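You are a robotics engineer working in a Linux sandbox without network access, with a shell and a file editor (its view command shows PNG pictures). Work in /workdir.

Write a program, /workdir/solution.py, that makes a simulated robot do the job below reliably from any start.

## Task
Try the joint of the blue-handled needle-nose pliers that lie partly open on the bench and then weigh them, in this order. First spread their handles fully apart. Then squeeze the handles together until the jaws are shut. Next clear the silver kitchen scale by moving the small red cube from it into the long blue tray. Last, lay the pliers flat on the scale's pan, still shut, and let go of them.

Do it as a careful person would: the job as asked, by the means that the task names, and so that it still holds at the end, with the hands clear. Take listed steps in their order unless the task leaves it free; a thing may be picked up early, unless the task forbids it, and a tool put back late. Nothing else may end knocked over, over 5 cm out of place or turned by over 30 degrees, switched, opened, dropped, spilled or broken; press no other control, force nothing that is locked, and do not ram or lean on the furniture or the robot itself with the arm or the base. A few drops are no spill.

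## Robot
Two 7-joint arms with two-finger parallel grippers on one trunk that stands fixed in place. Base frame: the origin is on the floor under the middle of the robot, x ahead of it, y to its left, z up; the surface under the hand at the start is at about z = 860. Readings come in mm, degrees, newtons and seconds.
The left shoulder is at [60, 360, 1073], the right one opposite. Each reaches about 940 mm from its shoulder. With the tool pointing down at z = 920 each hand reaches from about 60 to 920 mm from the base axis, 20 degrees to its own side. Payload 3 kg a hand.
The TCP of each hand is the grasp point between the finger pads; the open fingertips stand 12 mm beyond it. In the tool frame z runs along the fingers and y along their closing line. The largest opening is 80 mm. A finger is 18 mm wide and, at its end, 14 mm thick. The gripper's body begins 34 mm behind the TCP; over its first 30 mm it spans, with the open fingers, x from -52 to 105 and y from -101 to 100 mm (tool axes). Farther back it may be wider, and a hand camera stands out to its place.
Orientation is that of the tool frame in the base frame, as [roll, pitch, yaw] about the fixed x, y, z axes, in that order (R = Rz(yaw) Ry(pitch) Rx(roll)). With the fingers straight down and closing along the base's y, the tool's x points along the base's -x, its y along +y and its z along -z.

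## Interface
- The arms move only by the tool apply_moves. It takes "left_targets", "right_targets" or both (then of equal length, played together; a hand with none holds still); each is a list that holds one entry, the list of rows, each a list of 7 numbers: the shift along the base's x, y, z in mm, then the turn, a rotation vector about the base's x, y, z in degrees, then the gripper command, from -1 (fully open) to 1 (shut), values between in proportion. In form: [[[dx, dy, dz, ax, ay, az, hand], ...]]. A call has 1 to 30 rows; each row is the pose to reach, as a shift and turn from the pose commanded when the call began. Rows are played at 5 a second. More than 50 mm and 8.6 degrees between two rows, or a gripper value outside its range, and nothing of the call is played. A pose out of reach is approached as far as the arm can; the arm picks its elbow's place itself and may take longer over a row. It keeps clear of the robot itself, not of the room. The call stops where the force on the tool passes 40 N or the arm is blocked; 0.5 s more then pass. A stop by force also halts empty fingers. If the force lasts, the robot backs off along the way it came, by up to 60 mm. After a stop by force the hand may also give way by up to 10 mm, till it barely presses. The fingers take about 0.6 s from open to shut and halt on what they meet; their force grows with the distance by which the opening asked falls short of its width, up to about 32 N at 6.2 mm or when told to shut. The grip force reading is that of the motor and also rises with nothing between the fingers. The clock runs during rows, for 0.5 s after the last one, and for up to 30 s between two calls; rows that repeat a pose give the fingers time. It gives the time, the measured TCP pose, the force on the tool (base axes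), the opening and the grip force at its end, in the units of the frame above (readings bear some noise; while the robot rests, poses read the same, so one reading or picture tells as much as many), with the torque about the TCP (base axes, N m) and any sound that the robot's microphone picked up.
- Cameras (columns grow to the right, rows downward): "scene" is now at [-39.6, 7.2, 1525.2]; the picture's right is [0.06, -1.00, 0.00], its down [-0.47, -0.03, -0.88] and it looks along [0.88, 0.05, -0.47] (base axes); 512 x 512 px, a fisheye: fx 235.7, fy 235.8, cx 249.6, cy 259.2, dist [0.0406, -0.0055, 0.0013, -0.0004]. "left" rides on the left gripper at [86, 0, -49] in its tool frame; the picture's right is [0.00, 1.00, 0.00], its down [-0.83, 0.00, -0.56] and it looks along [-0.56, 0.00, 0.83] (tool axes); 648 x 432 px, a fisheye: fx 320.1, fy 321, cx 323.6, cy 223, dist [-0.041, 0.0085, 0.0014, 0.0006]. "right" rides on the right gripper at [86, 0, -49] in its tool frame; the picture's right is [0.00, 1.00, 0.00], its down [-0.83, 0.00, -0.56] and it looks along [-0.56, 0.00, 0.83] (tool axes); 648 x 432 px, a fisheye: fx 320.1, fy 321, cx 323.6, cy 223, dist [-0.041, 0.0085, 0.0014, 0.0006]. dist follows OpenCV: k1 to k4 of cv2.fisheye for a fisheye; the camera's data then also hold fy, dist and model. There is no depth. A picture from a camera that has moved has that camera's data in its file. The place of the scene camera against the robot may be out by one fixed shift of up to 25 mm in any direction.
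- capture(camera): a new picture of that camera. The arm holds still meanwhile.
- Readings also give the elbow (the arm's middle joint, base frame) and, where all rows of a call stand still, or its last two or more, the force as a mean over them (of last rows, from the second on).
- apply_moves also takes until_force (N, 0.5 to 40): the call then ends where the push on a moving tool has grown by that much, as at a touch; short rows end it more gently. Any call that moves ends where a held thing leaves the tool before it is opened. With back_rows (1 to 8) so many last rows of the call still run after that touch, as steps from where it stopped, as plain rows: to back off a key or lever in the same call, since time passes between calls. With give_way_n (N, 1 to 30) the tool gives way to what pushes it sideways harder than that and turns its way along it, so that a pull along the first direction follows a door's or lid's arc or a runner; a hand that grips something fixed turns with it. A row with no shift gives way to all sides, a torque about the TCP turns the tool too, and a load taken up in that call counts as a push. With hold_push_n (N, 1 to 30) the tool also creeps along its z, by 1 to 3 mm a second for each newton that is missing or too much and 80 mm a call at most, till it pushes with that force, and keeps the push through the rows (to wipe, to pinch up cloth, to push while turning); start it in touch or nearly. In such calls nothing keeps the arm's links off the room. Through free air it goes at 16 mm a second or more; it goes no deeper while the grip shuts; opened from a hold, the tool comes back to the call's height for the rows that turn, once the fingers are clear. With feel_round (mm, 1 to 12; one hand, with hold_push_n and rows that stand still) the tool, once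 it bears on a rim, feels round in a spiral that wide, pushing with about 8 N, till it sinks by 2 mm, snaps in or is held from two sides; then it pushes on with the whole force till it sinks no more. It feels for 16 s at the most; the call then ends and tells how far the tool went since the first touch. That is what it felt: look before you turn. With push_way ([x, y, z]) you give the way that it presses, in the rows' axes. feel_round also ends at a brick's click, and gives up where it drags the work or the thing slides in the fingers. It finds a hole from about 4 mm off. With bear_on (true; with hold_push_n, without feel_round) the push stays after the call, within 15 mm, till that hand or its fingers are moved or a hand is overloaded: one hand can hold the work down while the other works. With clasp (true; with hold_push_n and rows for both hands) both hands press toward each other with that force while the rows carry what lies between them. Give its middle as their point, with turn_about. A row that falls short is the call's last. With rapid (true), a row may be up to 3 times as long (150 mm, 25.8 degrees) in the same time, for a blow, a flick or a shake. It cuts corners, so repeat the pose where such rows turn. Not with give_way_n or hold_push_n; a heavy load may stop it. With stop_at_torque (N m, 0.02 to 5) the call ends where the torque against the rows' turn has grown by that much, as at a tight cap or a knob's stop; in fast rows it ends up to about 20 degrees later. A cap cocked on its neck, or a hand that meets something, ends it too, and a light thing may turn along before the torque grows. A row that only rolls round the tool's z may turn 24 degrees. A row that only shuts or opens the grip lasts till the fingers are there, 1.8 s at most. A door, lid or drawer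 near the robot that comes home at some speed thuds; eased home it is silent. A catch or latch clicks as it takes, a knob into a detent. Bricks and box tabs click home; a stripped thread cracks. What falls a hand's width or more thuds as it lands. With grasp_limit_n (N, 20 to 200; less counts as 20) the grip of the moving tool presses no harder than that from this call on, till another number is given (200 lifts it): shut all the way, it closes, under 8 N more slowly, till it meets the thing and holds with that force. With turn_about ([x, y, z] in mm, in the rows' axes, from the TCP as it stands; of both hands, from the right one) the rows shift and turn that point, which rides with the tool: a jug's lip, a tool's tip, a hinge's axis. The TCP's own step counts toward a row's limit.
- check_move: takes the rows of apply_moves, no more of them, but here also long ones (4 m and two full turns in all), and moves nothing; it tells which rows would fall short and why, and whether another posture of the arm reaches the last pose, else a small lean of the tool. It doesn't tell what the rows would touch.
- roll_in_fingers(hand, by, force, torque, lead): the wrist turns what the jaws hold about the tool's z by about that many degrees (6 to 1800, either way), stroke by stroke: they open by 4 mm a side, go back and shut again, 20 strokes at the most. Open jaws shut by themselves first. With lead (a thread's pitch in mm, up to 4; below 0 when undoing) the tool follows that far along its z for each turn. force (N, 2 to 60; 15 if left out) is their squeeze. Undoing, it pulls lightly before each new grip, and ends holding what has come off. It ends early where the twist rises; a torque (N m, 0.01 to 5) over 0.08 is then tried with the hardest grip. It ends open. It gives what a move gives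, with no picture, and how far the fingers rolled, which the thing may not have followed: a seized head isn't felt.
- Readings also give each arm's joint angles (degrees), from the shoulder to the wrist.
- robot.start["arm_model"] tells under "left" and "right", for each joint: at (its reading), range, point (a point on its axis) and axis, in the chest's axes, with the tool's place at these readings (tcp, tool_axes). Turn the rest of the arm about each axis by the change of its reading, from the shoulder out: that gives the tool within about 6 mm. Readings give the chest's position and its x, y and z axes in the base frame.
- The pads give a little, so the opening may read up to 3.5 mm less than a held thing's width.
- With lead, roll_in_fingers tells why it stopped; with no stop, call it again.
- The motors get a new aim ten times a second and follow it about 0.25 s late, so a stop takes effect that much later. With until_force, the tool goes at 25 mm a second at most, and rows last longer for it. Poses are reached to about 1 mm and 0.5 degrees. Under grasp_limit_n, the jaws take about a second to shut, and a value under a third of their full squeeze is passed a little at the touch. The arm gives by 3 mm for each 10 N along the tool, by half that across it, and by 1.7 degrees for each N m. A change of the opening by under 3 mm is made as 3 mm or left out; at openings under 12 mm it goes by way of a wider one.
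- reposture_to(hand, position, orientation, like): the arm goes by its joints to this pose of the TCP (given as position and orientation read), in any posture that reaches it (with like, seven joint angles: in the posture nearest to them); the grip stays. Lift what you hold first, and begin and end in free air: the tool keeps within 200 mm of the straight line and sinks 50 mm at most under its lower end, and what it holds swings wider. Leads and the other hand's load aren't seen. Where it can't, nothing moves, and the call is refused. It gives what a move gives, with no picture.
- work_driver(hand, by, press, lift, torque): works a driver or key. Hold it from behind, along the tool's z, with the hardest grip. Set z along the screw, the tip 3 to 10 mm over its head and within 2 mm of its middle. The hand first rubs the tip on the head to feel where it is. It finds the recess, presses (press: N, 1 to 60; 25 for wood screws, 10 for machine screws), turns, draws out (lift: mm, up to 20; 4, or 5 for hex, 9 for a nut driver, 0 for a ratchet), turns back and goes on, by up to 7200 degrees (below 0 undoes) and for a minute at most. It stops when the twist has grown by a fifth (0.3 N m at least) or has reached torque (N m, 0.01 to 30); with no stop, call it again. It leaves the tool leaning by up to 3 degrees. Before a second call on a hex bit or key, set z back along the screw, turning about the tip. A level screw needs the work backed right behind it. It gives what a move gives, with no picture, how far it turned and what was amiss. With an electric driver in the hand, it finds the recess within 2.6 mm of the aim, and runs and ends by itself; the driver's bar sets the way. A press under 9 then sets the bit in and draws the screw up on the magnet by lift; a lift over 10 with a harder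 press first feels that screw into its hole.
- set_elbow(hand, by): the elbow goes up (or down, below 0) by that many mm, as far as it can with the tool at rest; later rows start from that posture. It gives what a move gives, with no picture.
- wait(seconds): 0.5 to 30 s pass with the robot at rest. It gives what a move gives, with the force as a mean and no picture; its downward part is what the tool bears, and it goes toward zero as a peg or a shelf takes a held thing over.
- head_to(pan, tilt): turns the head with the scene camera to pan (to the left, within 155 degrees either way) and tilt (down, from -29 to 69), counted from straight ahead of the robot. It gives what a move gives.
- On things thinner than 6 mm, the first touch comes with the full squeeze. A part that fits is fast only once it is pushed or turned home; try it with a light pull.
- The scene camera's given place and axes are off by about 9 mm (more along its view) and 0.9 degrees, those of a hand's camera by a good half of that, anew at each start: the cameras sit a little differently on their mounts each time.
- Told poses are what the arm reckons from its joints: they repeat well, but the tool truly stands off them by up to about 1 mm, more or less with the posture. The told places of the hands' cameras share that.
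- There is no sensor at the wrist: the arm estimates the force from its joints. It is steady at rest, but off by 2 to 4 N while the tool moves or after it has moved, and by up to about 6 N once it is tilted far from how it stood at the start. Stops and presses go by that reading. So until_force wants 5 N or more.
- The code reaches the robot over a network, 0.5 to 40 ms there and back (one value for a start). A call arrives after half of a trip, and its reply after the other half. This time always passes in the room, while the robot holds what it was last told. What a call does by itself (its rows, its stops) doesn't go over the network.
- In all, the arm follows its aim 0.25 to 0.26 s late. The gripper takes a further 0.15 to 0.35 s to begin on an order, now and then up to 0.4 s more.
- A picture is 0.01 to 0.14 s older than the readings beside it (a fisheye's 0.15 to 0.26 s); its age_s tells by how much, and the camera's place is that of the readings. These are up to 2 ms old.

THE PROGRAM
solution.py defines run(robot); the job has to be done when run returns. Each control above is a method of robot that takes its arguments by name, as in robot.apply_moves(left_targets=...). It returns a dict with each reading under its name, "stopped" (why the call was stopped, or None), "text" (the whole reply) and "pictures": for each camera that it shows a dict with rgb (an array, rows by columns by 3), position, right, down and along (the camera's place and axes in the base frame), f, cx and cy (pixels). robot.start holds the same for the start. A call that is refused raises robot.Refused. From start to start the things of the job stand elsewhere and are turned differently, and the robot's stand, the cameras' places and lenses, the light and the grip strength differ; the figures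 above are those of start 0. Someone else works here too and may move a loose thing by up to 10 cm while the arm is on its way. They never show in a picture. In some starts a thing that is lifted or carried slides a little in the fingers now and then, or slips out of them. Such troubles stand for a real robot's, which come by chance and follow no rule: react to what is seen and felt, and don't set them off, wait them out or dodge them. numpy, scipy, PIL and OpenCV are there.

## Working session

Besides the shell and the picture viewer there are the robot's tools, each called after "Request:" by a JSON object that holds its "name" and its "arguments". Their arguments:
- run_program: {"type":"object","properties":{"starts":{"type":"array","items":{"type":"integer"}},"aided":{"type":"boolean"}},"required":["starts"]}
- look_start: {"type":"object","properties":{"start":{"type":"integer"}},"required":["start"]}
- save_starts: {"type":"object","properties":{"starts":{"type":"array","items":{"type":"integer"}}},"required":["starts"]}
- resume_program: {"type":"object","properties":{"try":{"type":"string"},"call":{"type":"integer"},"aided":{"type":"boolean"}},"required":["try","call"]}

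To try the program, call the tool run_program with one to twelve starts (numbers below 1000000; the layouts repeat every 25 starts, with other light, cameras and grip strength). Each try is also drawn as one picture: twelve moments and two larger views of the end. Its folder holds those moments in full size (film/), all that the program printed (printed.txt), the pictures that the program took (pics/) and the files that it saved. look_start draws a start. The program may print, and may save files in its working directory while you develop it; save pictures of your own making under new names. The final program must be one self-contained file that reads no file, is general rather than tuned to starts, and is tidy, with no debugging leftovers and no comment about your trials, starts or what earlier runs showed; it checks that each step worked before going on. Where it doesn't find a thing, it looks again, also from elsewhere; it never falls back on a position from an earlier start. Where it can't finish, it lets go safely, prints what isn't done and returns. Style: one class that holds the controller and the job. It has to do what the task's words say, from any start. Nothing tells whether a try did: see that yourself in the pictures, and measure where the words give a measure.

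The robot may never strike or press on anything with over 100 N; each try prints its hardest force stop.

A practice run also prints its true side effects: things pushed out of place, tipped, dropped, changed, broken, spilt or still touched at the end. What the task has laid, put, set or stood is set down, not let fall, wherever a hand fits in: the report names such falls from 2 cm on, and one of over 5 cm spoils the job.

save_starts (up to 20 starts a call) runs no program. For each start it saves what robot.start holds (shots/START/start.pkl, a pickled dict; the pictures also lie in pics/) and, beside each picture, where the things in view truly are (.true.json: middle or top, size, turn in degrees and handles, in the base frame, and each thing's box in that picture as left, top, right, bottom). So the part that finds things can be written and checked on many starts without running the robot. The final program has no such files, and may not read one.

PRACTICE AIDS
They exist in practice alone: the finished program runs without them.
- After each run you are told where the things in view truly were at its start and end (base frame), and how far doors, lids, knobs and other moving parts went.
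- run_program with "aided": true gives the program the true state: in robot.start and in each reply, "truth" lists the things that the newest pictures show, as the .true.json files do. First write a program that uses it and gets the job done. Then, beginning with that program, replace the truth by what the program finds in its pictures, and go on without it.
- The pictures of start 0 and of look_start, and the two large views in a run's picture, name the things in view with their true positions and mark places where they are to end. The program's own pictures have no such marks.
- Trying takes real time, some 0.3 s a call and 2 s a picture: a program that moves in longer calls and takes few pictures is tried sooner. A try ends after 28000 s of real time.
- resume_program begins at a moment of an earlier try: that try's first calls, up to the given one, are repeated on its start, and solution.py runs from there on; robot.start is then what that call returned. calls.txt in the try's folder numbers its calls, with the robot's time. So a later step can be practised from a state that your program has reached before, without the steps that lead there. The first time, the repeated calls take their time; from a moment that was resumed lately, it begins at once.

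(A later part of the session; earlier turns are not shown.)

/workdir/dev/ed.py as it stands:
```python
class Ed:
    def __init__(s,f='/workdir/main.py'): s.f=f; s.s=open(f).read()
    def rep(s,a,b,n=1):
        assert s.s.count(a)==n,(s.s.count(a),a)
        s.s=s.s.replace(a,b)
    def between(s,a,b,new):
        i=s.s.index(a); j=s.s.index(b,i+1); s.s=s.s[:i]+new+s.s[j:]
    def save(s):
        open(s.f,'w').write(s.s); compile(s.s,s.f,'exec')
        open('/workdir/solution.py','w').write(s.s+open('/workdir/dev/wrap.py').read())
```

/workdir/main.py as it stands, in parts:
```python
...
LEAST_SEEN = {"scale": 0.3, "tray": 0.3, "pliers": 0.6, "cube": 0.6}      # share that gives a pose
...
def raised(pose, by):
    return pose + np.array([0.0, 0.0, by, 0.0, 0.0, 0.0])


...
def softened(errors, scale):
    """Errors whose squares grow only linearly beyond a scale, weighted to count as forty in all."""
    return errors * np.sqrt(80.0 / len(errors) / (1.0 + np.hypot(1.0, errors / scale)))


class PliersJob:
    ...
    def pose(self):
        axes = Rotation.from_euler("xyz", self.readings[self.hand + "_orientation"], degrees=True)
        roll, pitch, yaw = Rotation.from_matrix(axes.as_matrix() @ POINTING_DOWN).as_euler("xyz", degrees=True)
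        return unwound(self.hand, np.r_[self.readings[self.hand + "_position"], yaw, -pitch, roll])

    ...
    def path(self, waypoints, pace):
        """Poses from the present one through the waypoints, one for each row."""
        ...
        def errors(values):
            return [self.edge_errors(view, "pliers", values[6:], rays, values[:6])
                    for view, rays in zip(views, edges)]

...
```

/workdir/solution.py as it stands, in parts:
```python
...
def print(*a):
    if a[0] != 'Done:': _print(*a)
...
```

View /workdir/runs/019_start40/film.png

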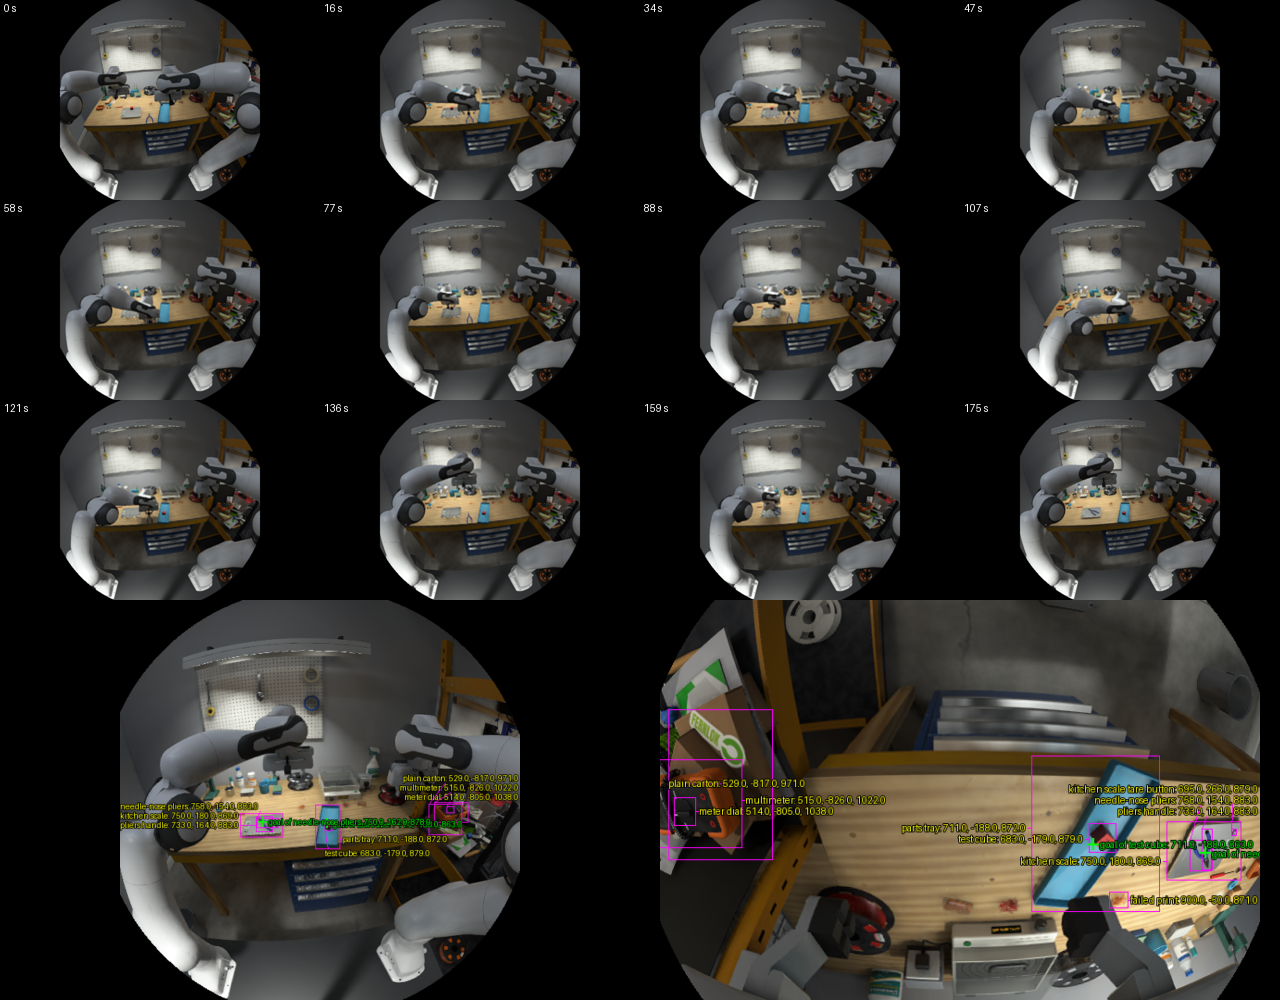

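```bash
cd /workdir && python3 - <<'E'
import sys; sys.path.insert(0,'dev')
from ed import Ed
e=Ed()
e.rep('''            waypoints = [raised(pose, height - pose[2]) for pose in (start, goal) if pose[2] < height - 5.0] + [goal]
''','''            waypoints[:0] = [raised(pose, height - pose[2]) for pose in (start, goal) if pose[2] < height - 5.0]
''')
e.rep('''        axes = Rotation.from_matrix(np.column_stack([picture[name] for name in ("right", "down", "along")])).as_matrix()
''','''        told_axes = np.column_stack([picture[name] for name in ("right", "down", "along")])
        axes = Rotation.from_matrix(told_axes).as_matrix()
''')
e.rep('''        good = [(match, pose) for seen, match, pose in rated if seen > 0.8 * LEAST_SEEN[kind] and match > least_match]
''','''        good = [(match, pose) for seen, match, pose in rated
                if seen > 0.8 * LEAST_SEEN[kind] and match > least_match]
''')
e.rep('''            return np.concatenate([softened(error, 2.0) for error in errors(values)] + [(values - expected) / doubt])
''','''            misfits = [softened(error, 2.0) for error in errors(values)]
            return np.concatenate(misfits + [(values - expected) / doubt])
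''')
e.save()
E
cp main.py solution.py && python3 -c "import ast;ast.parse(open('solution.py').read());print('ok')" && tail -4 solution.py && md5sum solution.py
```

```text
ok


def run(robot):
    PliersJob(robot).run()
3fcce7e1355d290aa075b5e403cd2ba2  solution.py
```

Request:
{"name": "run_program", "arguments": {"starts": [20,21,22,23,24]}}

```text
start 20: the program ran to its end; ended at 164 s after 117 calls; force stops 0; side effects: none; picture: runs/020_start20/film.png
truly, at the start (base frame, mm): pliers handle middle [605.0, -41.0, 865.0], turned to 11.4 degrees (shut 0.0, open 30.0); test cube middle [662.0, 200.0, 893.0], turned 45.0 degrees; parts tray top [720.0, -165.0, 863.0], turned 180.0 degrees; needle-nose pliers middle [601.0, -7.0, 865.0], turned -3.0 degrees; kitchen scale pan top [700.0, 162.0, 878.0], turned 180.0 degrees; kitchen scale tare button middle [645.0, 266.0, 879.0], slid to -0.0 (shut 0.0, open 2.0); kitchen scale middle [700.0, 180.0, 869.0], turned 180.0 degrees; hex driver middle [829.0, 380.0, 866.0], turned 180.0 degrees; parts tray middle [720.0, -165.0, 872.0], turned 180.0 degrees; ball bearing middle [830.0, 480.0, 863.0], turned 180.0 degrees; failed print middle [830.0, -331.0, 871.0], turned 180.0 degrees; exhaust switch middle [637.0, -679.0, 1174.0], turned to -12.0 degrees (shut -12.0, open 12.0); ball bearing middle [830.0, 520.0, 863.0], turned 180.0 degrees; fresh desiccant sachet middle [830.0, -440.0, 868.0]; dryer dial middle [891.0, -250.0, 887.0], turned to -50.0 degrees (shut -50.0, open 50.0); dryer start button middle [919.0, -420.0, 912.0], slid to -0.0 (shut 0.0, open 3.0)
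truly, at the end (base frame, mm): pliers handle middle [717.0, 159.0, 883.0], turned to 0.0 degrees (shut 0.0, open 30.0); test cube middle [662.0, -163.0, 879.0], turned 15.0 degrees; parts tray top [720.0, -165.0, 863.0], turned 180.0 degrees; needle-nose pliers middle [692.0, 169.0, 883.0], turned 45.0 degrees; kitchen scale pan top [700.0, 162.0, 878.0], turned 180.0 degrees; exhaust switch middle [637.0, -679.0, 1174.0], turned to -12.0 degrees (shut -12.0, open 12.0); kitchen scale middle [700.0, 180.0, 869.0], turned 180.0 degrees; parts tray middle [720.0, -165.0, 872.0], turned 180.0 degrees; failed print middle [850.0, -50.0, 871.0], turned 180.0 degrees; meter dial middle [464.0, -805.0, 1038.0], turned to 0.0 degrees (shut -60.0, open 60.0); kitchen scale tare button middle [645.0, 266.0, 879.0], slid to -0.0 (shut 0.0, open 2.0); multimeter middle [464.0, -826.0, 1022.0], turned 178.0 degrees; plain carton middle [479.0, -817.0, 971.0], turned -140.0 degrees; stickered carton middle [448.0, -797.0, 929.0], turned -173.0 degrees
truly, parts that move: pliers handle turns from 0 (shut) to 30 (open) degrees: 11.4 at the start, -0 to 30 on the way, 0 at the end; kitchen scale tare button slides from 0 (shut) to 2 (open) mm: -0 at the start, -0 to -0 on the way, -0 at the end; exhaust switch turns from -12 (shut) to 12 (open) degrees: -12 at the start, -12 to -12 on the way, -12 at the end; dryer dial turns from -50 (shut) to 50 (open) degrees: -50 at the start, -50 to -50 on the way, -50 at the end; dryer start button slides from 0 (shut) to 3 (open) mm: -0 at the start, -0 to -0 on the way, -0 at the end; top tool cabinet drawer slides from 0 (shut) to 375 (open) mm: 0 at the start, 0 to 0 on the way, 0 at the end; second tool cabinet drawer slides from 0 (shut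) to 375 (open) mm: 0 at the start, 0 to 0 on the way, 0 at the end; meter dial turns from -60 (shut) to 60 (open) degrees: 0 at the start, 0 to 0 on the way, 0 at the end
Done: spread the handles fully apart
Done: squeeze the handles shut
Done: move the cube into the tray
Done: lay the shut pliers on the pan
Done: leave the cube in the tray and the pliers on the pan

start 21: the program ran to its end; ended at 157 s after 116 calls; force stops 0; side effects: none; picture: runs/020_start21/film.png
truly, at the start (base frame, mm): pliers handle middle [595.0, 63.0, 865.0], turned to 11.4 degrees (shut 0.0, open 30.0); test cube middle [710.0, 243.0, 893.0], turned 112.0 degrees; parts tray top [693.0, -132.0, 863.0], turned -169.0 degrees; needle-nose pliers middle [580.0, 33.0, 865.0], turned 142.0 degrees; kitchen scale pan top [700.0, 212.0, 878.0], turned 180.0 degrees; kitchen scale tare button middle [645.0, 316.0, 879.0], slid to -0.0 (shut 0.0, open 2.0); kitchen scale middle [700.0, 230.0, 869.0], turned 180.0 degrees; hex driver middle [828.0, 430.0, 866.0], turned 180.0 degrees; parts tray middle [693.0, -132.0, 872.0], turned -169.0 degrees; ball bearing middle [830.0, 530.0, 863.0], turned -180.0 degrees; ball bearing middle [830.0, 570.0, 863.0], turned -180.0 degrees; printed wheel middle [900.0, 560.0, 866.0], turned -180.0 degrees; failed print middle [850.0, 0.0, 871.0], turned 180.0 degrees
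truly, at the end (base frame, mm): pliers handle middle [704.0, 228.0, 883.0], turned to 0.0 degrees (shut 0.0, open 30.0); test cube middle [662.0, -137.0, 879.0], turned 112.0 degrees; parts tray top [693.0, -132.0, 863.0], turned -169.0 degrees; needle-nose pliers middle [694.0, 203.0, 883.0], turned 135.0 degrees; kitchen scale pan top [700.0, 212.0, 878.0], turned -180.0 degrees; meter dial middle [464.0, -755.0, 1038.0], turned to 0.0 degrees (shut -60.0, open 60.0); parts tray middle [693.0, -132.0, 872.0], turned -169.0 degrees; multimeter middle [465.0, -776.0, 1022.0], turned 178.0 degrees; failed print middle [850.0, 0.0, 871.0], turned 180.0 degrees; plain carton middle [479.0, -767.0, 971.0], turned -140.0 degrees; kitchen scale middle [700.0, 230.0, 869.0], turned -180.0 degrees; stickered carton middle [448.0, -747.0, 929.0], turned -173.0 degrees; plastic case middle [522.0, -735.0, 878.0], turned -168.0 degrees; dryer dial middle [891.0, -200.0, 887.0], turned to -50.0 degrees (shut -50.0, open 50.0)
truly, parts that move: pliers handle turns from 0 (shut) to 30 (open) degrees: 11.4 at the start, -0 to 30 on the way, 0 at the end; kitchen scale tare button slides from 0 (shut) to 2 (open) mm: -0 at the start, -0 to -0 on the way, -0 at the end; exhaust switch turns from -12 (shut) to 12 (open) degrees: -12 at the start, -12 to -12 on the way, -12 at the end; meter dial turns from -60 (shut) to 60 (open) degrees: 0 at the start, 0 to 0 on the way, 0 at the end; dryer dial turns from -50 (shut) to 50 (open) degrees: -50 at the start, -50 to -50 on the way, -50 at the end; top tool cabinet drawer slides from 0 (shut) to 375 (open) mm: 0 at the start, 0 to 0 on the way, 0 at the end; dryer start button slides from 0 (shut) to 3 (open) mm: -0 at the start,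 -0 to -0 on the way, -0 at the end
Done: spread the handles fully apart
Done: squeeze the handles shut
Done: move the cube into the tray
Done: lay the shut pliers on the pan
Done: leave the cube in the tray and the pliers on the pan

start 22: the program ran to its end; ended at 180 s after 135 calls; force stops 0; side effects: none; picture: runs/020_start22/film.png
truly, at the start (base frame, mm): pliers handle middle [723.0, 27.0, 865.0], turned to 11.6 degrees (shut 0.0, open 30.0); test cube middle [699.0, 130.0, 893.0], turned 37.0 degrees; parts tray top [624.0, -255.0, 863.0], turned 98.0 degrees; needle-nose pliers middle [730.0, -5.0, 865.0], turned -178.0 degrees; kitchen scale pan top [700.0, 162.0, 878.0], turned 180.0 degrees; parts tray middle [624.0, -255.0, 872.0], turned 98.0 degrees; kitchen scale tare button middle [645.0, 266.0, 879.0], slid to -0.0 (shut 0.0, open 2.0); kitchen scale middle [700.0, 180.0, 869.0], turned 180.0 degrees; failed print middle [830.0, -331.0, 871.0], turned 180.0 degrees; dryer dial middle [891.0, -250.0, 887.0], turned to -50.0 degrees (shut -50.0, open 50.0); fresh desiccant sachet middle [830.0, -440.0, 868.0]; hex driver middle [829.0, 380.0, 866.0], turned 180.0 degrees; dryer start button middle [919.0, -420.0, 912.0], slid to -0.0 (shut 0.0, open 3.0); failed print middle [850.0, -50.0, 871.0], turned 180.0 degrees
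truly, at the end (base frame, mm): pliers handle middle [702.0, 178.0, 883.0], turned to 0.0 degrees (shut 0.0, open 30.0); test cube middle [611.0, -166.0, 879.0], turned 37.0 degrees; parts tray top [624.0, -255.0, 863.0], turned 98.0 degrees; needle-nose pliers middle [691.0, 153.0, 883.0], turned 135.0 degrees; kitchen scale pan top [700.0, 162.0, 878.0], turned 180.0 degrees; exhaust switch middle [637.0, -679.0, 1174.0], turned to -12.0 degrees (shut -12.0, open 12.0); kitchen scale middle [700.0, 180.0, 869.0], turned 180.0 degrees; failed print middle [850.0, -50.0, 871.0], turned 180.0 degrees; meter dial middle [464.0, -805.0, 1038.0], turned to 0.0 degrees (shut -60.0, open 60.0); kitchen scale tare button middle [645.0, 266.0, 879.0], slid to -0.0 (shut 0.0, open 2.0); parts tray middle [624.0, -255.0, 872.0], turned 98.0 degrees; multimeter middle [464.0, -826.0, 1022.0], turned 178.0 degrees; plain carton middle [479.0, -817.0, 971.0], turned -140.0 degrees; stickered carton middle [448.0, -797.0, 929.0], turned -173.0 degrees
truly, parts that move: pliers handle turns from 0 (shut) to 30 (open) degrees: 11.6 at the start, 0 to 30 on the way, 0 at the end; kitchen scale tare button slides from 0 (shut) to 2 (open) mm: -0 at the start, -0 to -0 on the way, -0 at the end; dryer dial turns from -50 (shut) to 50 (open) degrees: -50 at the start, -50 to -50 on the way, -50 at the end; dryer start button slides from 0 (shut) to 3 (open) mm: -0 at the start, -0 to -0 on the way, -0 at the end; top tool cabinet drawer slides from 0 (shut) to 375 (open) mm: 0 at the start, 0 to 0 on the way, 0 at the end; second tool cabinet drawer slides from 0 (shut) to 375 (open) mm: 0 at the start, 0 to 0 on the way, 0 at the end; exhaust switch turns from -12 (shut) to 12 (open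) degrees: -12 at the start, -12 to -12 on the way, -12 at the end; meter dial turns from -60 (shut) to 60 (open) degrees: 0 at the start, 0 to 0 on the way, 0 at the end
Done: spread the handles fully apart
Done: squeeze the handles shut
Done: move the cube into the tray
Done: lay the shut pliers on the pan
Done: leave the cube in the tray and the pliers on the pan

start 23: the program ran to its end; ended at 209 s after 144 calls; force stops 0; side effects: none; picture: runs/020_start23/film.png
truly, at the start (base frame, mm): pliers handle middle [757.0, -96.0, 865.0], turned to 11.6 degrees (shut 0.0, open 30.0); test cube middle [775.0, 92.0, 893.0], turned -164.0 degrees; parts tray top [647.0, -260.0, 863.0], turned -87.0 degrees; needle-nose pliers middle [785.0, -77.0, 865.0], turned -67.0 degrees; kitchen scale pan top [750.0, 162.0, 878.0], turned -180.0 degrees; parts tray middle [647.0, -260.0, 872.0], turned -87.0 degrees; kitchen scale tare button middle [695.0, 266.0, 879.0], slid to -0.0 (shut 0.0, open 2.0); kitchen scale middle [750.0, 180.0, 869.0], turned -180.0 degrees; exhaust switch middle [687.0, -679.0, 1174.0], turned to -12.0 degrees (shut -12.0, open 12.0)
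truly, at the end (base frame, mm): pliers handle middle [733.0, 168.0, 883.0], turned to 0.0 degrees (shut 0.0, open 30.0); test cube middle [644.0, -206.0, 879.0], turned 166.0 degrees; parts tray top [647.0, -266.0, 863.0], turned -88.0 degrees; needle-nose pliers middle [758.0, 158.0, 883.0], turned -135.0 degrees; kitchen scale pan top [750.0, 162.0, 878.0], turned -180.0 degrees; kitchen scale middle [750.0, 180.0, 869.0], turned -180.0 degrees; meter dial middle [514.0, -805.0, 1038.0], turned to 0.0 degrees (shut -60.0, open 60.0); kitchen scale tare button middle [695.0, 266.0, 879.0], slid to -0.0 (shut 0.0, open 2.0); failed print middle [900.0, -50.0, 871.0], turned 180.0 degrees; parts tray middle [647.0, -266.0, 872.0], turned -88.0 degrees; multimeter middle [515.0, -826.0, 1022.0], turned 178.0 degrees; plain carton middle [529.0, -817.0, 971.0], turned -140.0 degrees
truly, parts that move: pliers handle turns from 0 (shut) to 30 (open) degrees: 11.6 at the start, -0 to 30 on the way, 0 at the end; kitchen scale tare button slides from 0 (shut) to 2 (open) mm: -0 at the start, -0 to -0 on the way, -0 at the end; exhaust switch turns from -12 (shut) to 12 (open) degrees: -12 at the start, -12 to -12 on the way, -12 at the end; meter dial turns from -60 (shut) to 60 (open) degrees: 0 at the start, 0 to 0 on the way, 0 at the end; dryer dial turns from -50 (shut) to 50 (open) degrees: -50 at the start, -50 to -50 on the way, -50 at the end; top tool cabinet drawer slides from 0 (shut) to 375 (open) mm: 0 at the start, 0 to 0 on the way, 0 at the end; dryer start button slides from 0 (shut) to 3 (open) mm: -0 at the start, -0 to -0 on the way, -0 at the end; second tool cabinet drawer slides from 0 (shut) to 375 (open) mm: 0 at the start, 0 to 0 on the way,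 0 at the end
Done: spread the handles fully apart
Done: squeeze the handles shut
Done: move the cube into the tray
Done: lay the shut pliers on the pan
Done: leave the cube in the tray and the pliers on the pan

start 24: the program ran to its end; ended at 225 s after 148 calls; force stops 0; side effects: none; picture: runs/020_start24/film.png
truly, at the start (base frame, mm): pliers handle middle [820.0, -48.0, 865.0], turned to 11.6 degrees (shut 0.0, open 30.0); test cube middle [837.0, 219.0, 893.0], turned -173.0 degrees; parts tray top [820.0, -165.0, 863.0], turned -180.0 degrees; needle-nose pliers middle [821.0, -15.0, 865.0], turned -13.0 degrees; kitchen scale pan top [800.0, 162.0, 878.0], turned -180.0 degrees; kitchen scale tare button middle [745.0, 266.0, 879.0], slid to -0.0 (shut 0.0, open 2.0); kitchen scale middle [800.0, 180.0, 869.0], turned -180.0 degrees; parts tray middle [820.0, -165.0, 872.0], turned -180.0 degrees
truly, at the end (base frame, mm): pliers handle middle [818.0, 160.0, 883.0], turned to 0.0 degrees (shut 0.0, open 30.0); test cube middle [726.0, -166.0, 879.0], turned -140.0 degrees; parts tray top [820.0, -165.0, 863.0], turned -180.0 degrees; needle-nose pliers middle [794.0, 170.0, 883.0], turned 45.0 degrees; kitchen scale pan top [800.0, 162.0, 878.0], turned -180.0 degrees; kitchen scale middle [800.0, 180.0, 869.0], turned -180.0 degrees; parts tray middle [820.0, -165.0, 872.0], turned -180.0 degrees; meter dial middle [564.0, -805.0, 1038.0], turned to 0.0 degrees (shut -60.0, open 60.0); kitchen scale tare button middle [745.0, 266.0, 879.0], slid to -0.0 (shut 0.0, open 2.0); multimeter middle [565.0, -826.0, 1022.0], turned 178.0 degrees
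truly, parts that move: pliers handle turns from 0 (shut) to 30 (open) degrees: 11.6 at the start, -0 to 30 on the way, 0 at the end; kitchen scale tare button slides from 0 (shut) to 2 (open) mm: -0 at the start, -0 to -0 on the way, -0 at the end; meter dial turns from -60 (shut) to 60 (open) degrees: 0 at the start, 0 to 0 on the way, 0 at the end; dryer dial turns from -50 (shut) to 50 (open) degrees: -50 at the start, -50 to -50 on the way, -50 at the end; top tool cabinet drawer slides from 0 (shut) to 375 (open) mm: 0 at the start, 0 to 0 on the way, 0 at the end; dryer start button slides from 0 (shut) to 3 (open) mm: -0 at the start, -0 to -0 on the way, -0 at the end; second tool cabinet drawer slides from 0 (shut) to 375 (open) mm: 0 at the start, 0 to 0 on the way, 0 at the end
Done: spread the handles fully apart
Done: squeeze the handles shut
Done: move the cube into the tray
Done: lay the shut pliers on the pan
Done: leave the cube in the tray and the pliers on the pan
```

```bash
cd /workdir && ls runs/020_start23 && for s in 20 21 22 23 24; do echo == $s; grep -n -i "left the\|thud\|sound\|blocked" runs/020_start$s/calls.txt | cut -c1-220 | head; done; sed -n 1,150p runs/020_start23/calls.txt | cut -c1-200
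```

```text
calls.txt
film
film.png
pics
printed.txt
solution.py
== 20
== 21
== 22
== 23
== 24
1 1.8 s apply_moves
2 3.7 s apply_moves
3 3.8 s capture
4 8.5 s apply_moves
5 8.5 s capture
6 12.6 s apply_moves
7 12.6 s capture
8 17.6 s check_move
9 21.6 s apply_moves
10 21.6 s capture
11 24.1 s check_move
12 25.4 s apply_moves
13 28.1 s apply_moves
14 28.2 s capture
15 31.0 s apply_moves
16 33.1 s apply_moves
17 34.6 s apply_moves
18 36.2 s apply_moves
19 36.2 s capture
20 37.9 s apply_moves
21 37.9 s capture
22 39.0 s apply_moves
23 40.5 s apply_moves
24 40.5 s capture
25 42.2 s apply_moves
26 42.2 s capture
27 43.3 s apply_moves
28 44.9 s apply_moves
29 44.9 s capture
30 50.3 s apply_moves
31 52.2 s apply_moves
32 54.4 s apply_moves
33 59.1 s apply_moves
34 59.1 s capture
35 61.6 s apply_moves
36 61.6 s capture
37 61.8 s check_move
38 65.9 s apply_moves
39 66.0 s capture
40 66.1 s check_move
41 67.2 s apply_moves
42 70.0 s apply_moves
43 70.0 s capture
44 73.3 s apply_moves
45 74.3 s apply_moves
46 75.2 s apply_moves
47 76.8 s apply_moves
48 78.3 s apply_moves
49 80.2 s apply_moves
50 82.4 s apply_moves
51 83.5 s apply_moves
52 83.6 s capture
53 83.7 s check_move
54 84.6 s apply_moves
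55 84.7 s capture
56 84.8 s check_move
57 85.7 s apply_moves
58 88.7 s apply_moves
59 88.7 s capture
60 91.7 s apply_moves
61 95.6 s apply_moves
62 97.6 s apply_moves
63 99.7 s apply_moves
64 101.1 s apply_moves
65 101.2 s capture
66 101.3 s check_move
67 102.2 s apply_moves
68 102.3 s capture
69 102.4 s check_move
70 103.6 s apply_moves
71 106.5 s apply_moves
72 106.5 s capture
73 109.3 s apply_moves
74 112.1 s apply_moves
75 113.4 s apply_moves
76 115.3 s apply_moves
77 117.5 s apply_moves
78 118.6 s apply_moves
79 118.6 s capture
80 122.3 s apply_moves
81 122.3 s capture
82 123.4 s check_move
83 125.3 s apply_moves
84 125.3 s capture
85 126.4 s check_move
86 128.0 s apply_moves
87 130.9 s apply_moves
88 131.0 s capture
89 134.0 s apply_moves
90 136.7 s apply_moves
91 138.0 s apply_moves
92 139.2 s apply_moves
93 140.8 s apply_moves
94 142.3 s apply_moves
95 143.9 s apply_moves
96 145.4 s apply_moves
97 146.9 s apply_moves
98 148.5 s apply_moves
99 150.0 s apply_moves
100 151.6 s apply_moves
101 153.1 s apply_moves
102 153.1 s capture
103 156.8 s apply_moves
104 158.0 s apply_moves
105 159.7 s apply_moves
106 161.8 s apply_moves
107 164.8 s apply_moves
108 164.8 s capture
109 167.5 s apply_moves
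110 167.6 s capture
111 167.8 s check_move
112 169.7 s apply_moves
113 169.7 s capture
114 169.9 s check_move
115 173.8 s apply_moves
116 176.8 s apply_moves
117 176.8 s capture
118 179.6 s apply_moves
119 181.9 s apply_moves
120 183.0 s apply_moves
121 184.4 s apply_moves
122 184.4 s capture
123 185.9 s apply_moves
124 185.9 s capture
125 187.3 s apply_moves
126 187.4 s capture
127 188.8 s apply_moves
128 188.9 s capture
129 190.4 s apply_moves
130 190.4 s capture
131 191.9 s apply_moves
132 191.9 s capture
133 193.4 s apply_moves
134 193.4 s capture
135 193.6 s capture
136 195.8 s apply_moves
137 198.1 s apply_moves
138 200.3 s apply_moves
139 203.0 s apply_moves
140 203.0 s capture
141 206.5 s apply_moves
142 206.5 s capture
143 209.3 s apply_moves
144 209.3 s capture
```

View /workdir/runs/020_start23/film.png

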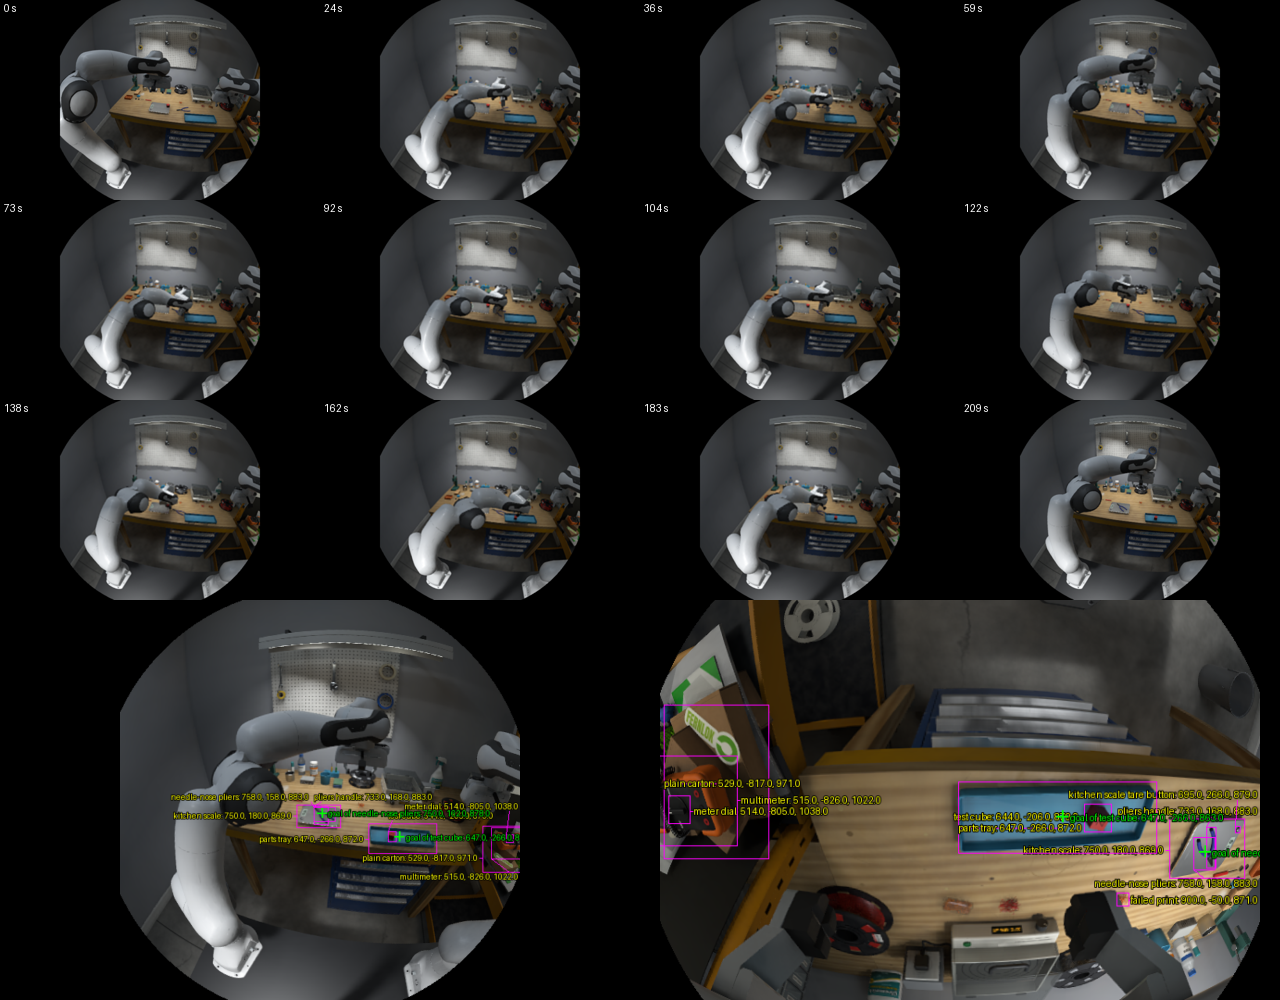

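```bash
cd /workdir && cp solution.py dev/final_v5.py && sed -i "s/ C{s.T.get('cube')}\")/ C{s.T.get('cube')} Y{s.T.get('tray')}\")/" dev/wrap.py && grep -n "Y{s.T" dev/wrap.py | cut -c1-80 && cat main.py dev/wrap.py > solution.py; cat dev/tr.sh
```

```text
25:                s.log.append(f"   #{s.n} t{rep['time']} {len(kw[h+'_targets']
#!/bin/bash
# usage: tr.sh rundir fromcall tocall [all]
awk -v a=$2 -v b=$3 '/^ +#[0-9]+/{n=substr($1,2)+0} n>=a && n<=b' $1/trace.txt | { if [ -z "$4" ]; then grep -v -- '-> None'; else cat; fi; } | sed 's/ \+/ /g; s/stopped in row \([0-9]*\) (\(left\|right\) hand): the held thing left the tool[^P]*/LEFT@\1 /; s/stopped in row \([0-9]*\) (\(left\|right\) hand): the force on the tool changed[^P]*/TOUCH@\1 /; s/search=False -> //; s/search=True/S/; s/locate //; s/\.\( \|\]\)/\1/g; s/, / /g' | cut -c1-210
```

Request:
{"name": "run_program", "arguments": {"starts": [23,22,24], "aided": true}}

```text
start 23: the program ran to its end; ended at 209 s after 144 calls; force stops 0; side effects: none; picture: runs/021_start23/film.png
truly, at the start (base frame, mm): pliers handle middle [757.0, -96.0, 865.0], turned to 11.6 degrees (shut 0.0, open 30.0); test cube middle [775.0, 92.0, 893.0], turned -164.0 degrees; parts tray top [647.0, -260.0, 863.0], turned -87.0 degrees; needle-nose pliers middle [785.0, -77.0, 865.0], turned -67.0 degrees; kitchen scale pan top [750.0, 162.0, 878.0], turned -180.0 degrees; parts tray middle [647.0, -260.0, 872.0], turned -87.0 degrees; kitchen scale tare button middle [695.0, 266.0, 879.0], slid to -0.0 (shut 0.0, open 2.0); kitchen scale middle [750.0, 180.0, 869.0], turned -180.0 degrees; exhaust switch middle [687.0, -679.0, 1174.0], turned to -12.0 degrees (shut -12.0, open 12.0)
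truly, at the end (base frame, mm): pliers handle middle [735.0, 169.0, 883.0], turned to 0.0 degrees (shut 0.0, open 30.0); test cube middle [643.0, -175.0, 879.0], turned -164.0 degrees; parts tray top [647.0, -263.0, 863.0], turned -88.0 degrees; needle-nose pliers middle [760.0, 159.0, 883.0], turned -134.0 degrees; kitchen scale pan top [750.0, 162.0, 878.0], turned 180.0 degrees; kitchen scale middle [750.0, 180.0, 869.0], turned 180.0 degrees; meter dial middle [514.0, -805.0, 1038.0], turned to 0.0 degrees (shut -60.0, open 60.0); kitchen scale tare button middle [695.0, 266.0, 879.0], slid to -0.0 (shut 0.0, open 2.0); failed print middle [900.0, -50.0, 871.0], turned 180.0 degrees; parts tray middle [647.0, -263.0, 872.0], turned -88.0 degrees; multimeter middle [515.0, -826.0, 1022.0], turned 178.0 degrees; plain carton middle [529.0, -817.0, 971.0], turned -140.0 degrees
truly, parts that move: pliers handle turns from 0 (shut) to 30 (open) degrees: 11.6 at the start, -0 to 30 on the way, 0 at the end; kitchen scale tare button slides from 0 (shut) to 2 (open) mm: -0 at the start, -0 to -0 on the way, -0 at the end; exhaust switch turns from -12 (shut) to 12 (open) degrees: -12 at the start, -12 to -12 on the way, -12 at the end; meter dial turns from -60 (shut) to 60 (open) degrees: 0 at the start, 0 to 0 on the way, 0 at the end; dryer dial turns from -50 (shut) to 50 (open) degrees: -50 at the start, -50 to -50 on the way, -50 at the end; top tool cabinet drawer slides from 0 (shut) to 375 (open) mm: 0 at the start, 0 to 0 on the way, 0 at the end; dryer start button slides from 0 (shut) to 3 (open) mm: -0 at the start, -0 to -0 on the way, -0 at the end; second tool cabinet drawer slides from 0 (shut) to 375 (open) mm: 0 at the start, 0 to 0 on the way, 0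 at the end
  move_pliers_aside None 35
  spread_handles True 51
  squeeze_handles True 78
  weigh_pliers True 142

start 22: the program ran to its end; ended at 174 s after 128 calls; force stops 0; side effects: none; picture: runs/021_start22/film.png
truly, at the start (base frame, mm): pliers handle middle [723.0, 27.0, 865.0], turned to 11.6 degrees (shut 0.0, open 30.0); test cube middle [699.0, 130.0, 893.0], turned 37.0 degrees; parts tray top [624.0, -255.0, 863.0], turned 98.0 degrees; needle-nose pliers middle [730.0, -5.0, 865.0], turned -178.0 degrees; kitchen scale pan top [700.0, 162.0, 878.0], turned 180.0 degrees; parts tray middle [624.0, -255.0, 872.0], turned 98.0 degrees; kitchen scale tare button middle [645.0, 266.0, 879.0], slid to -0.0 (shut 0.0, open 2.0); kitchen scale middle [700.0, 180.0, 869.0], turned 180.0 degrees; failed print middle [830.0, -331.0, 871.0], turned 180.0 degrees; dryer dial middle [891.0, -250.0, 887.0], turned to -50.0 degrees (shut -50.0, open 50.0); fresh desiccant sachet middle [830.0, -440.0, 868.0]; hex driver middle [829.0, 380.0, 866.0], turned 180.0 degrees; dryer start button middle [919.0, -420.0, 912.0], slid to -0.0 (shut 0.0, open 3.0); failed print middle [850.0, -50.0, 871.0], turned 180.0 degrees
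truly, at the end (base frame, mm): pliers handle middle [705.0, 180.0, 883.0], turned to 0.0 degrees (shut 0.0, open 30.0); test cube middle [611.0, -169.0, 879.0], turned 37.0 degrees; parts tray top [624.0, -255.0, 863.0], turned 98.0 degrees; needle-nose pliers middle [695.0, 155.0, 883.0], turned 135.0 degrees; kitchen scale pan top [700.0, 162.0, 878.0], turned 180.0 degrees; exhaust switch middle [637.0, -679.0, 1174.0], turned to -12.0 degrees (shut -12.0, open 12.0); kitchen scale middle [700.0, 180.0, 869.0], turned 180.0 degrees; failed print middle [850.0, -50.0, 871.0], turned 180.0 degrees; meter dial middle [464.0, -805.0, 1038.0], turned to 0.0 degrees (shut -60.0, open 60.0); kitchen scale tare button middle [645.0, 266.0, 879.0], slid to -0.0 (shut 0.0, open 2.0); parts tray middle [624.0, -255.0, 872.0], turned 98.0 degrees; multimeter middle [464.0, -826.0, 1022.0], turned 178.0 degrees; plain carton middle [479.0, -817.0, 971.0], turned -140.0 degrees; stickered carton middle [448.0, -797.0, 929.0], turned -173.0 degrees
truly, parts that move: pliers handle turns from 0 (shut) to 30 (open) degrees: 11.6 at the start, -0 to 30 on the way, 0 at the end; kitchen scale tare button slides from 0 (shut) to 2 (open) mm: -0 at the start, -0 to -0 on the way, -0 at the end; dryer dial turns from -50 (shut) to 50 (open) degrees: -50 at the start, -50 to -50 on the way, -50 at the end; dryer start button slides from 0 (shut) to 3 (open) mm: -0 at the start, -0 to -0 on the way, -0 at the end; top tool cabinet drawer slides from 0 (shut) to 375 (open) mm: 0 at the start, 0 to 0 on the way, 0 at the end; second tool cabinet drawer slides from 0 (shut) to 375 (open) mm: 0 at the start, 0 to 0 on the way, 0 at the end; exhaust switch turns from -12 (shut) to 12 (open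) degrees: -12 at the start, -12 to -12 on the way, -12 at the end; meter dial turns from -60 (shut) to 60 (open) degrees: 0 at the start, 0 to 0 on the way, 0 at the end
  back_off False 17
  move_pliers_aside None 19
  spread_handles True 35
  squeeze_handles True 62
  weigh_pliers True 126

start 24: the program ran to its end; ended at 188 s after 131 calls; force stops 0; side effects: none; picture: runs/021_start24/film.png
truly, at the start (base frame, mm): pliers handle middle [820.0, -48.0, 865.0], turned to 11.6 degrees (shut 0.0, open 30.0); test cube middle [837.0, 219.0, 893.0], turned -173.0 degrees; parts tray top [820.0, -165.0, 863.0], turned -180.0 degrees; needle-nose pliers middle [821.0, -15.0, 865.0], turned -13.0 degrees; kitchen scale pan top [800.0, 162.0, 878.0], turned -180.0 degrees; kitchen scale tare button middle [745.0, 266.0, 879.0], slid to -0.0 (shut 0.0, open 2.0); kitchen scale middle [800.0, 180.0, 869.0], turned -180.0 degrees; parts tray middle [820.0, -165.0, 872.0], turned -180.0 degrees
truly, at the end (base frame, mm): pliers handle middle [817.0, 160.0, 883.0], turned to 0.0 degrees (shut 0.0, open 30.0); test cube middle [697.0, -167.0, 879.0], turned -173.0 degrees; parts tray top [820.0, -165.0, 863.0], turned -180.0 degrees; needle-nose pliers middle [793.0, 170.0, 883.0], turned 45.0 degrees; kitchen scale pan top [800.0, 162.0, 878.0], turned 180.0 degrees; kitchen scale middle [800.0, 180.0, 869.0], turned 180.0 degrees; parts tray middle [820.0, -165.0, 872.0], turned -180.0 degrees; meter dial middle [564.0, -805.0, 1038.0], turned to 0.0 degrees (shut -60.0, open 60.0); kitchen scale tare button middle [745.0, 266.0, 879.0], slid to -0.0 (shut 0.0, open 2.0); multimeter middle [565.0, -826.0, 1022.0], turned 178.0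 degrees
truly, parts that move: pliers handle turns from 0 (shut) to 30 (open) degrees: 11.6 at the start, -0 to 30 on the way, 0 at the end; kitchen scale tare button slides from 0 (shut) to 2 (open) mm: -0 at the start, -0 to -0 on the way, -0 at the end; meter dial turns from -60 (shut) to 60 (open) degrees: 0 at the start, 0 to 0 on the way, 0 at the end; dryer dial turns from -50 (shut) to 50 (open) degrees: -50 at the start, -50 to -50 on the way, -50 at the end; top tool cabinet drawer slides from 0 (shut) to 375 (open) mm: 0 at the start, 0 to 0 on the way, 0 at the end; dryer start button slides from 0 (shut) to 3 (open) mm: -0 at the start, -0 to -0 on the way, -0 at the end; second tool cabinet drawer slides from 0 (shut) to 375 (open) mm: 0 at the start, 0 to 0 on the way, 0 at the end
  back_off False 18
  move_pliers_aside None 20
  spread_handles True 36
  squeeze_handles True 63
  weigh_pliers True 129
```

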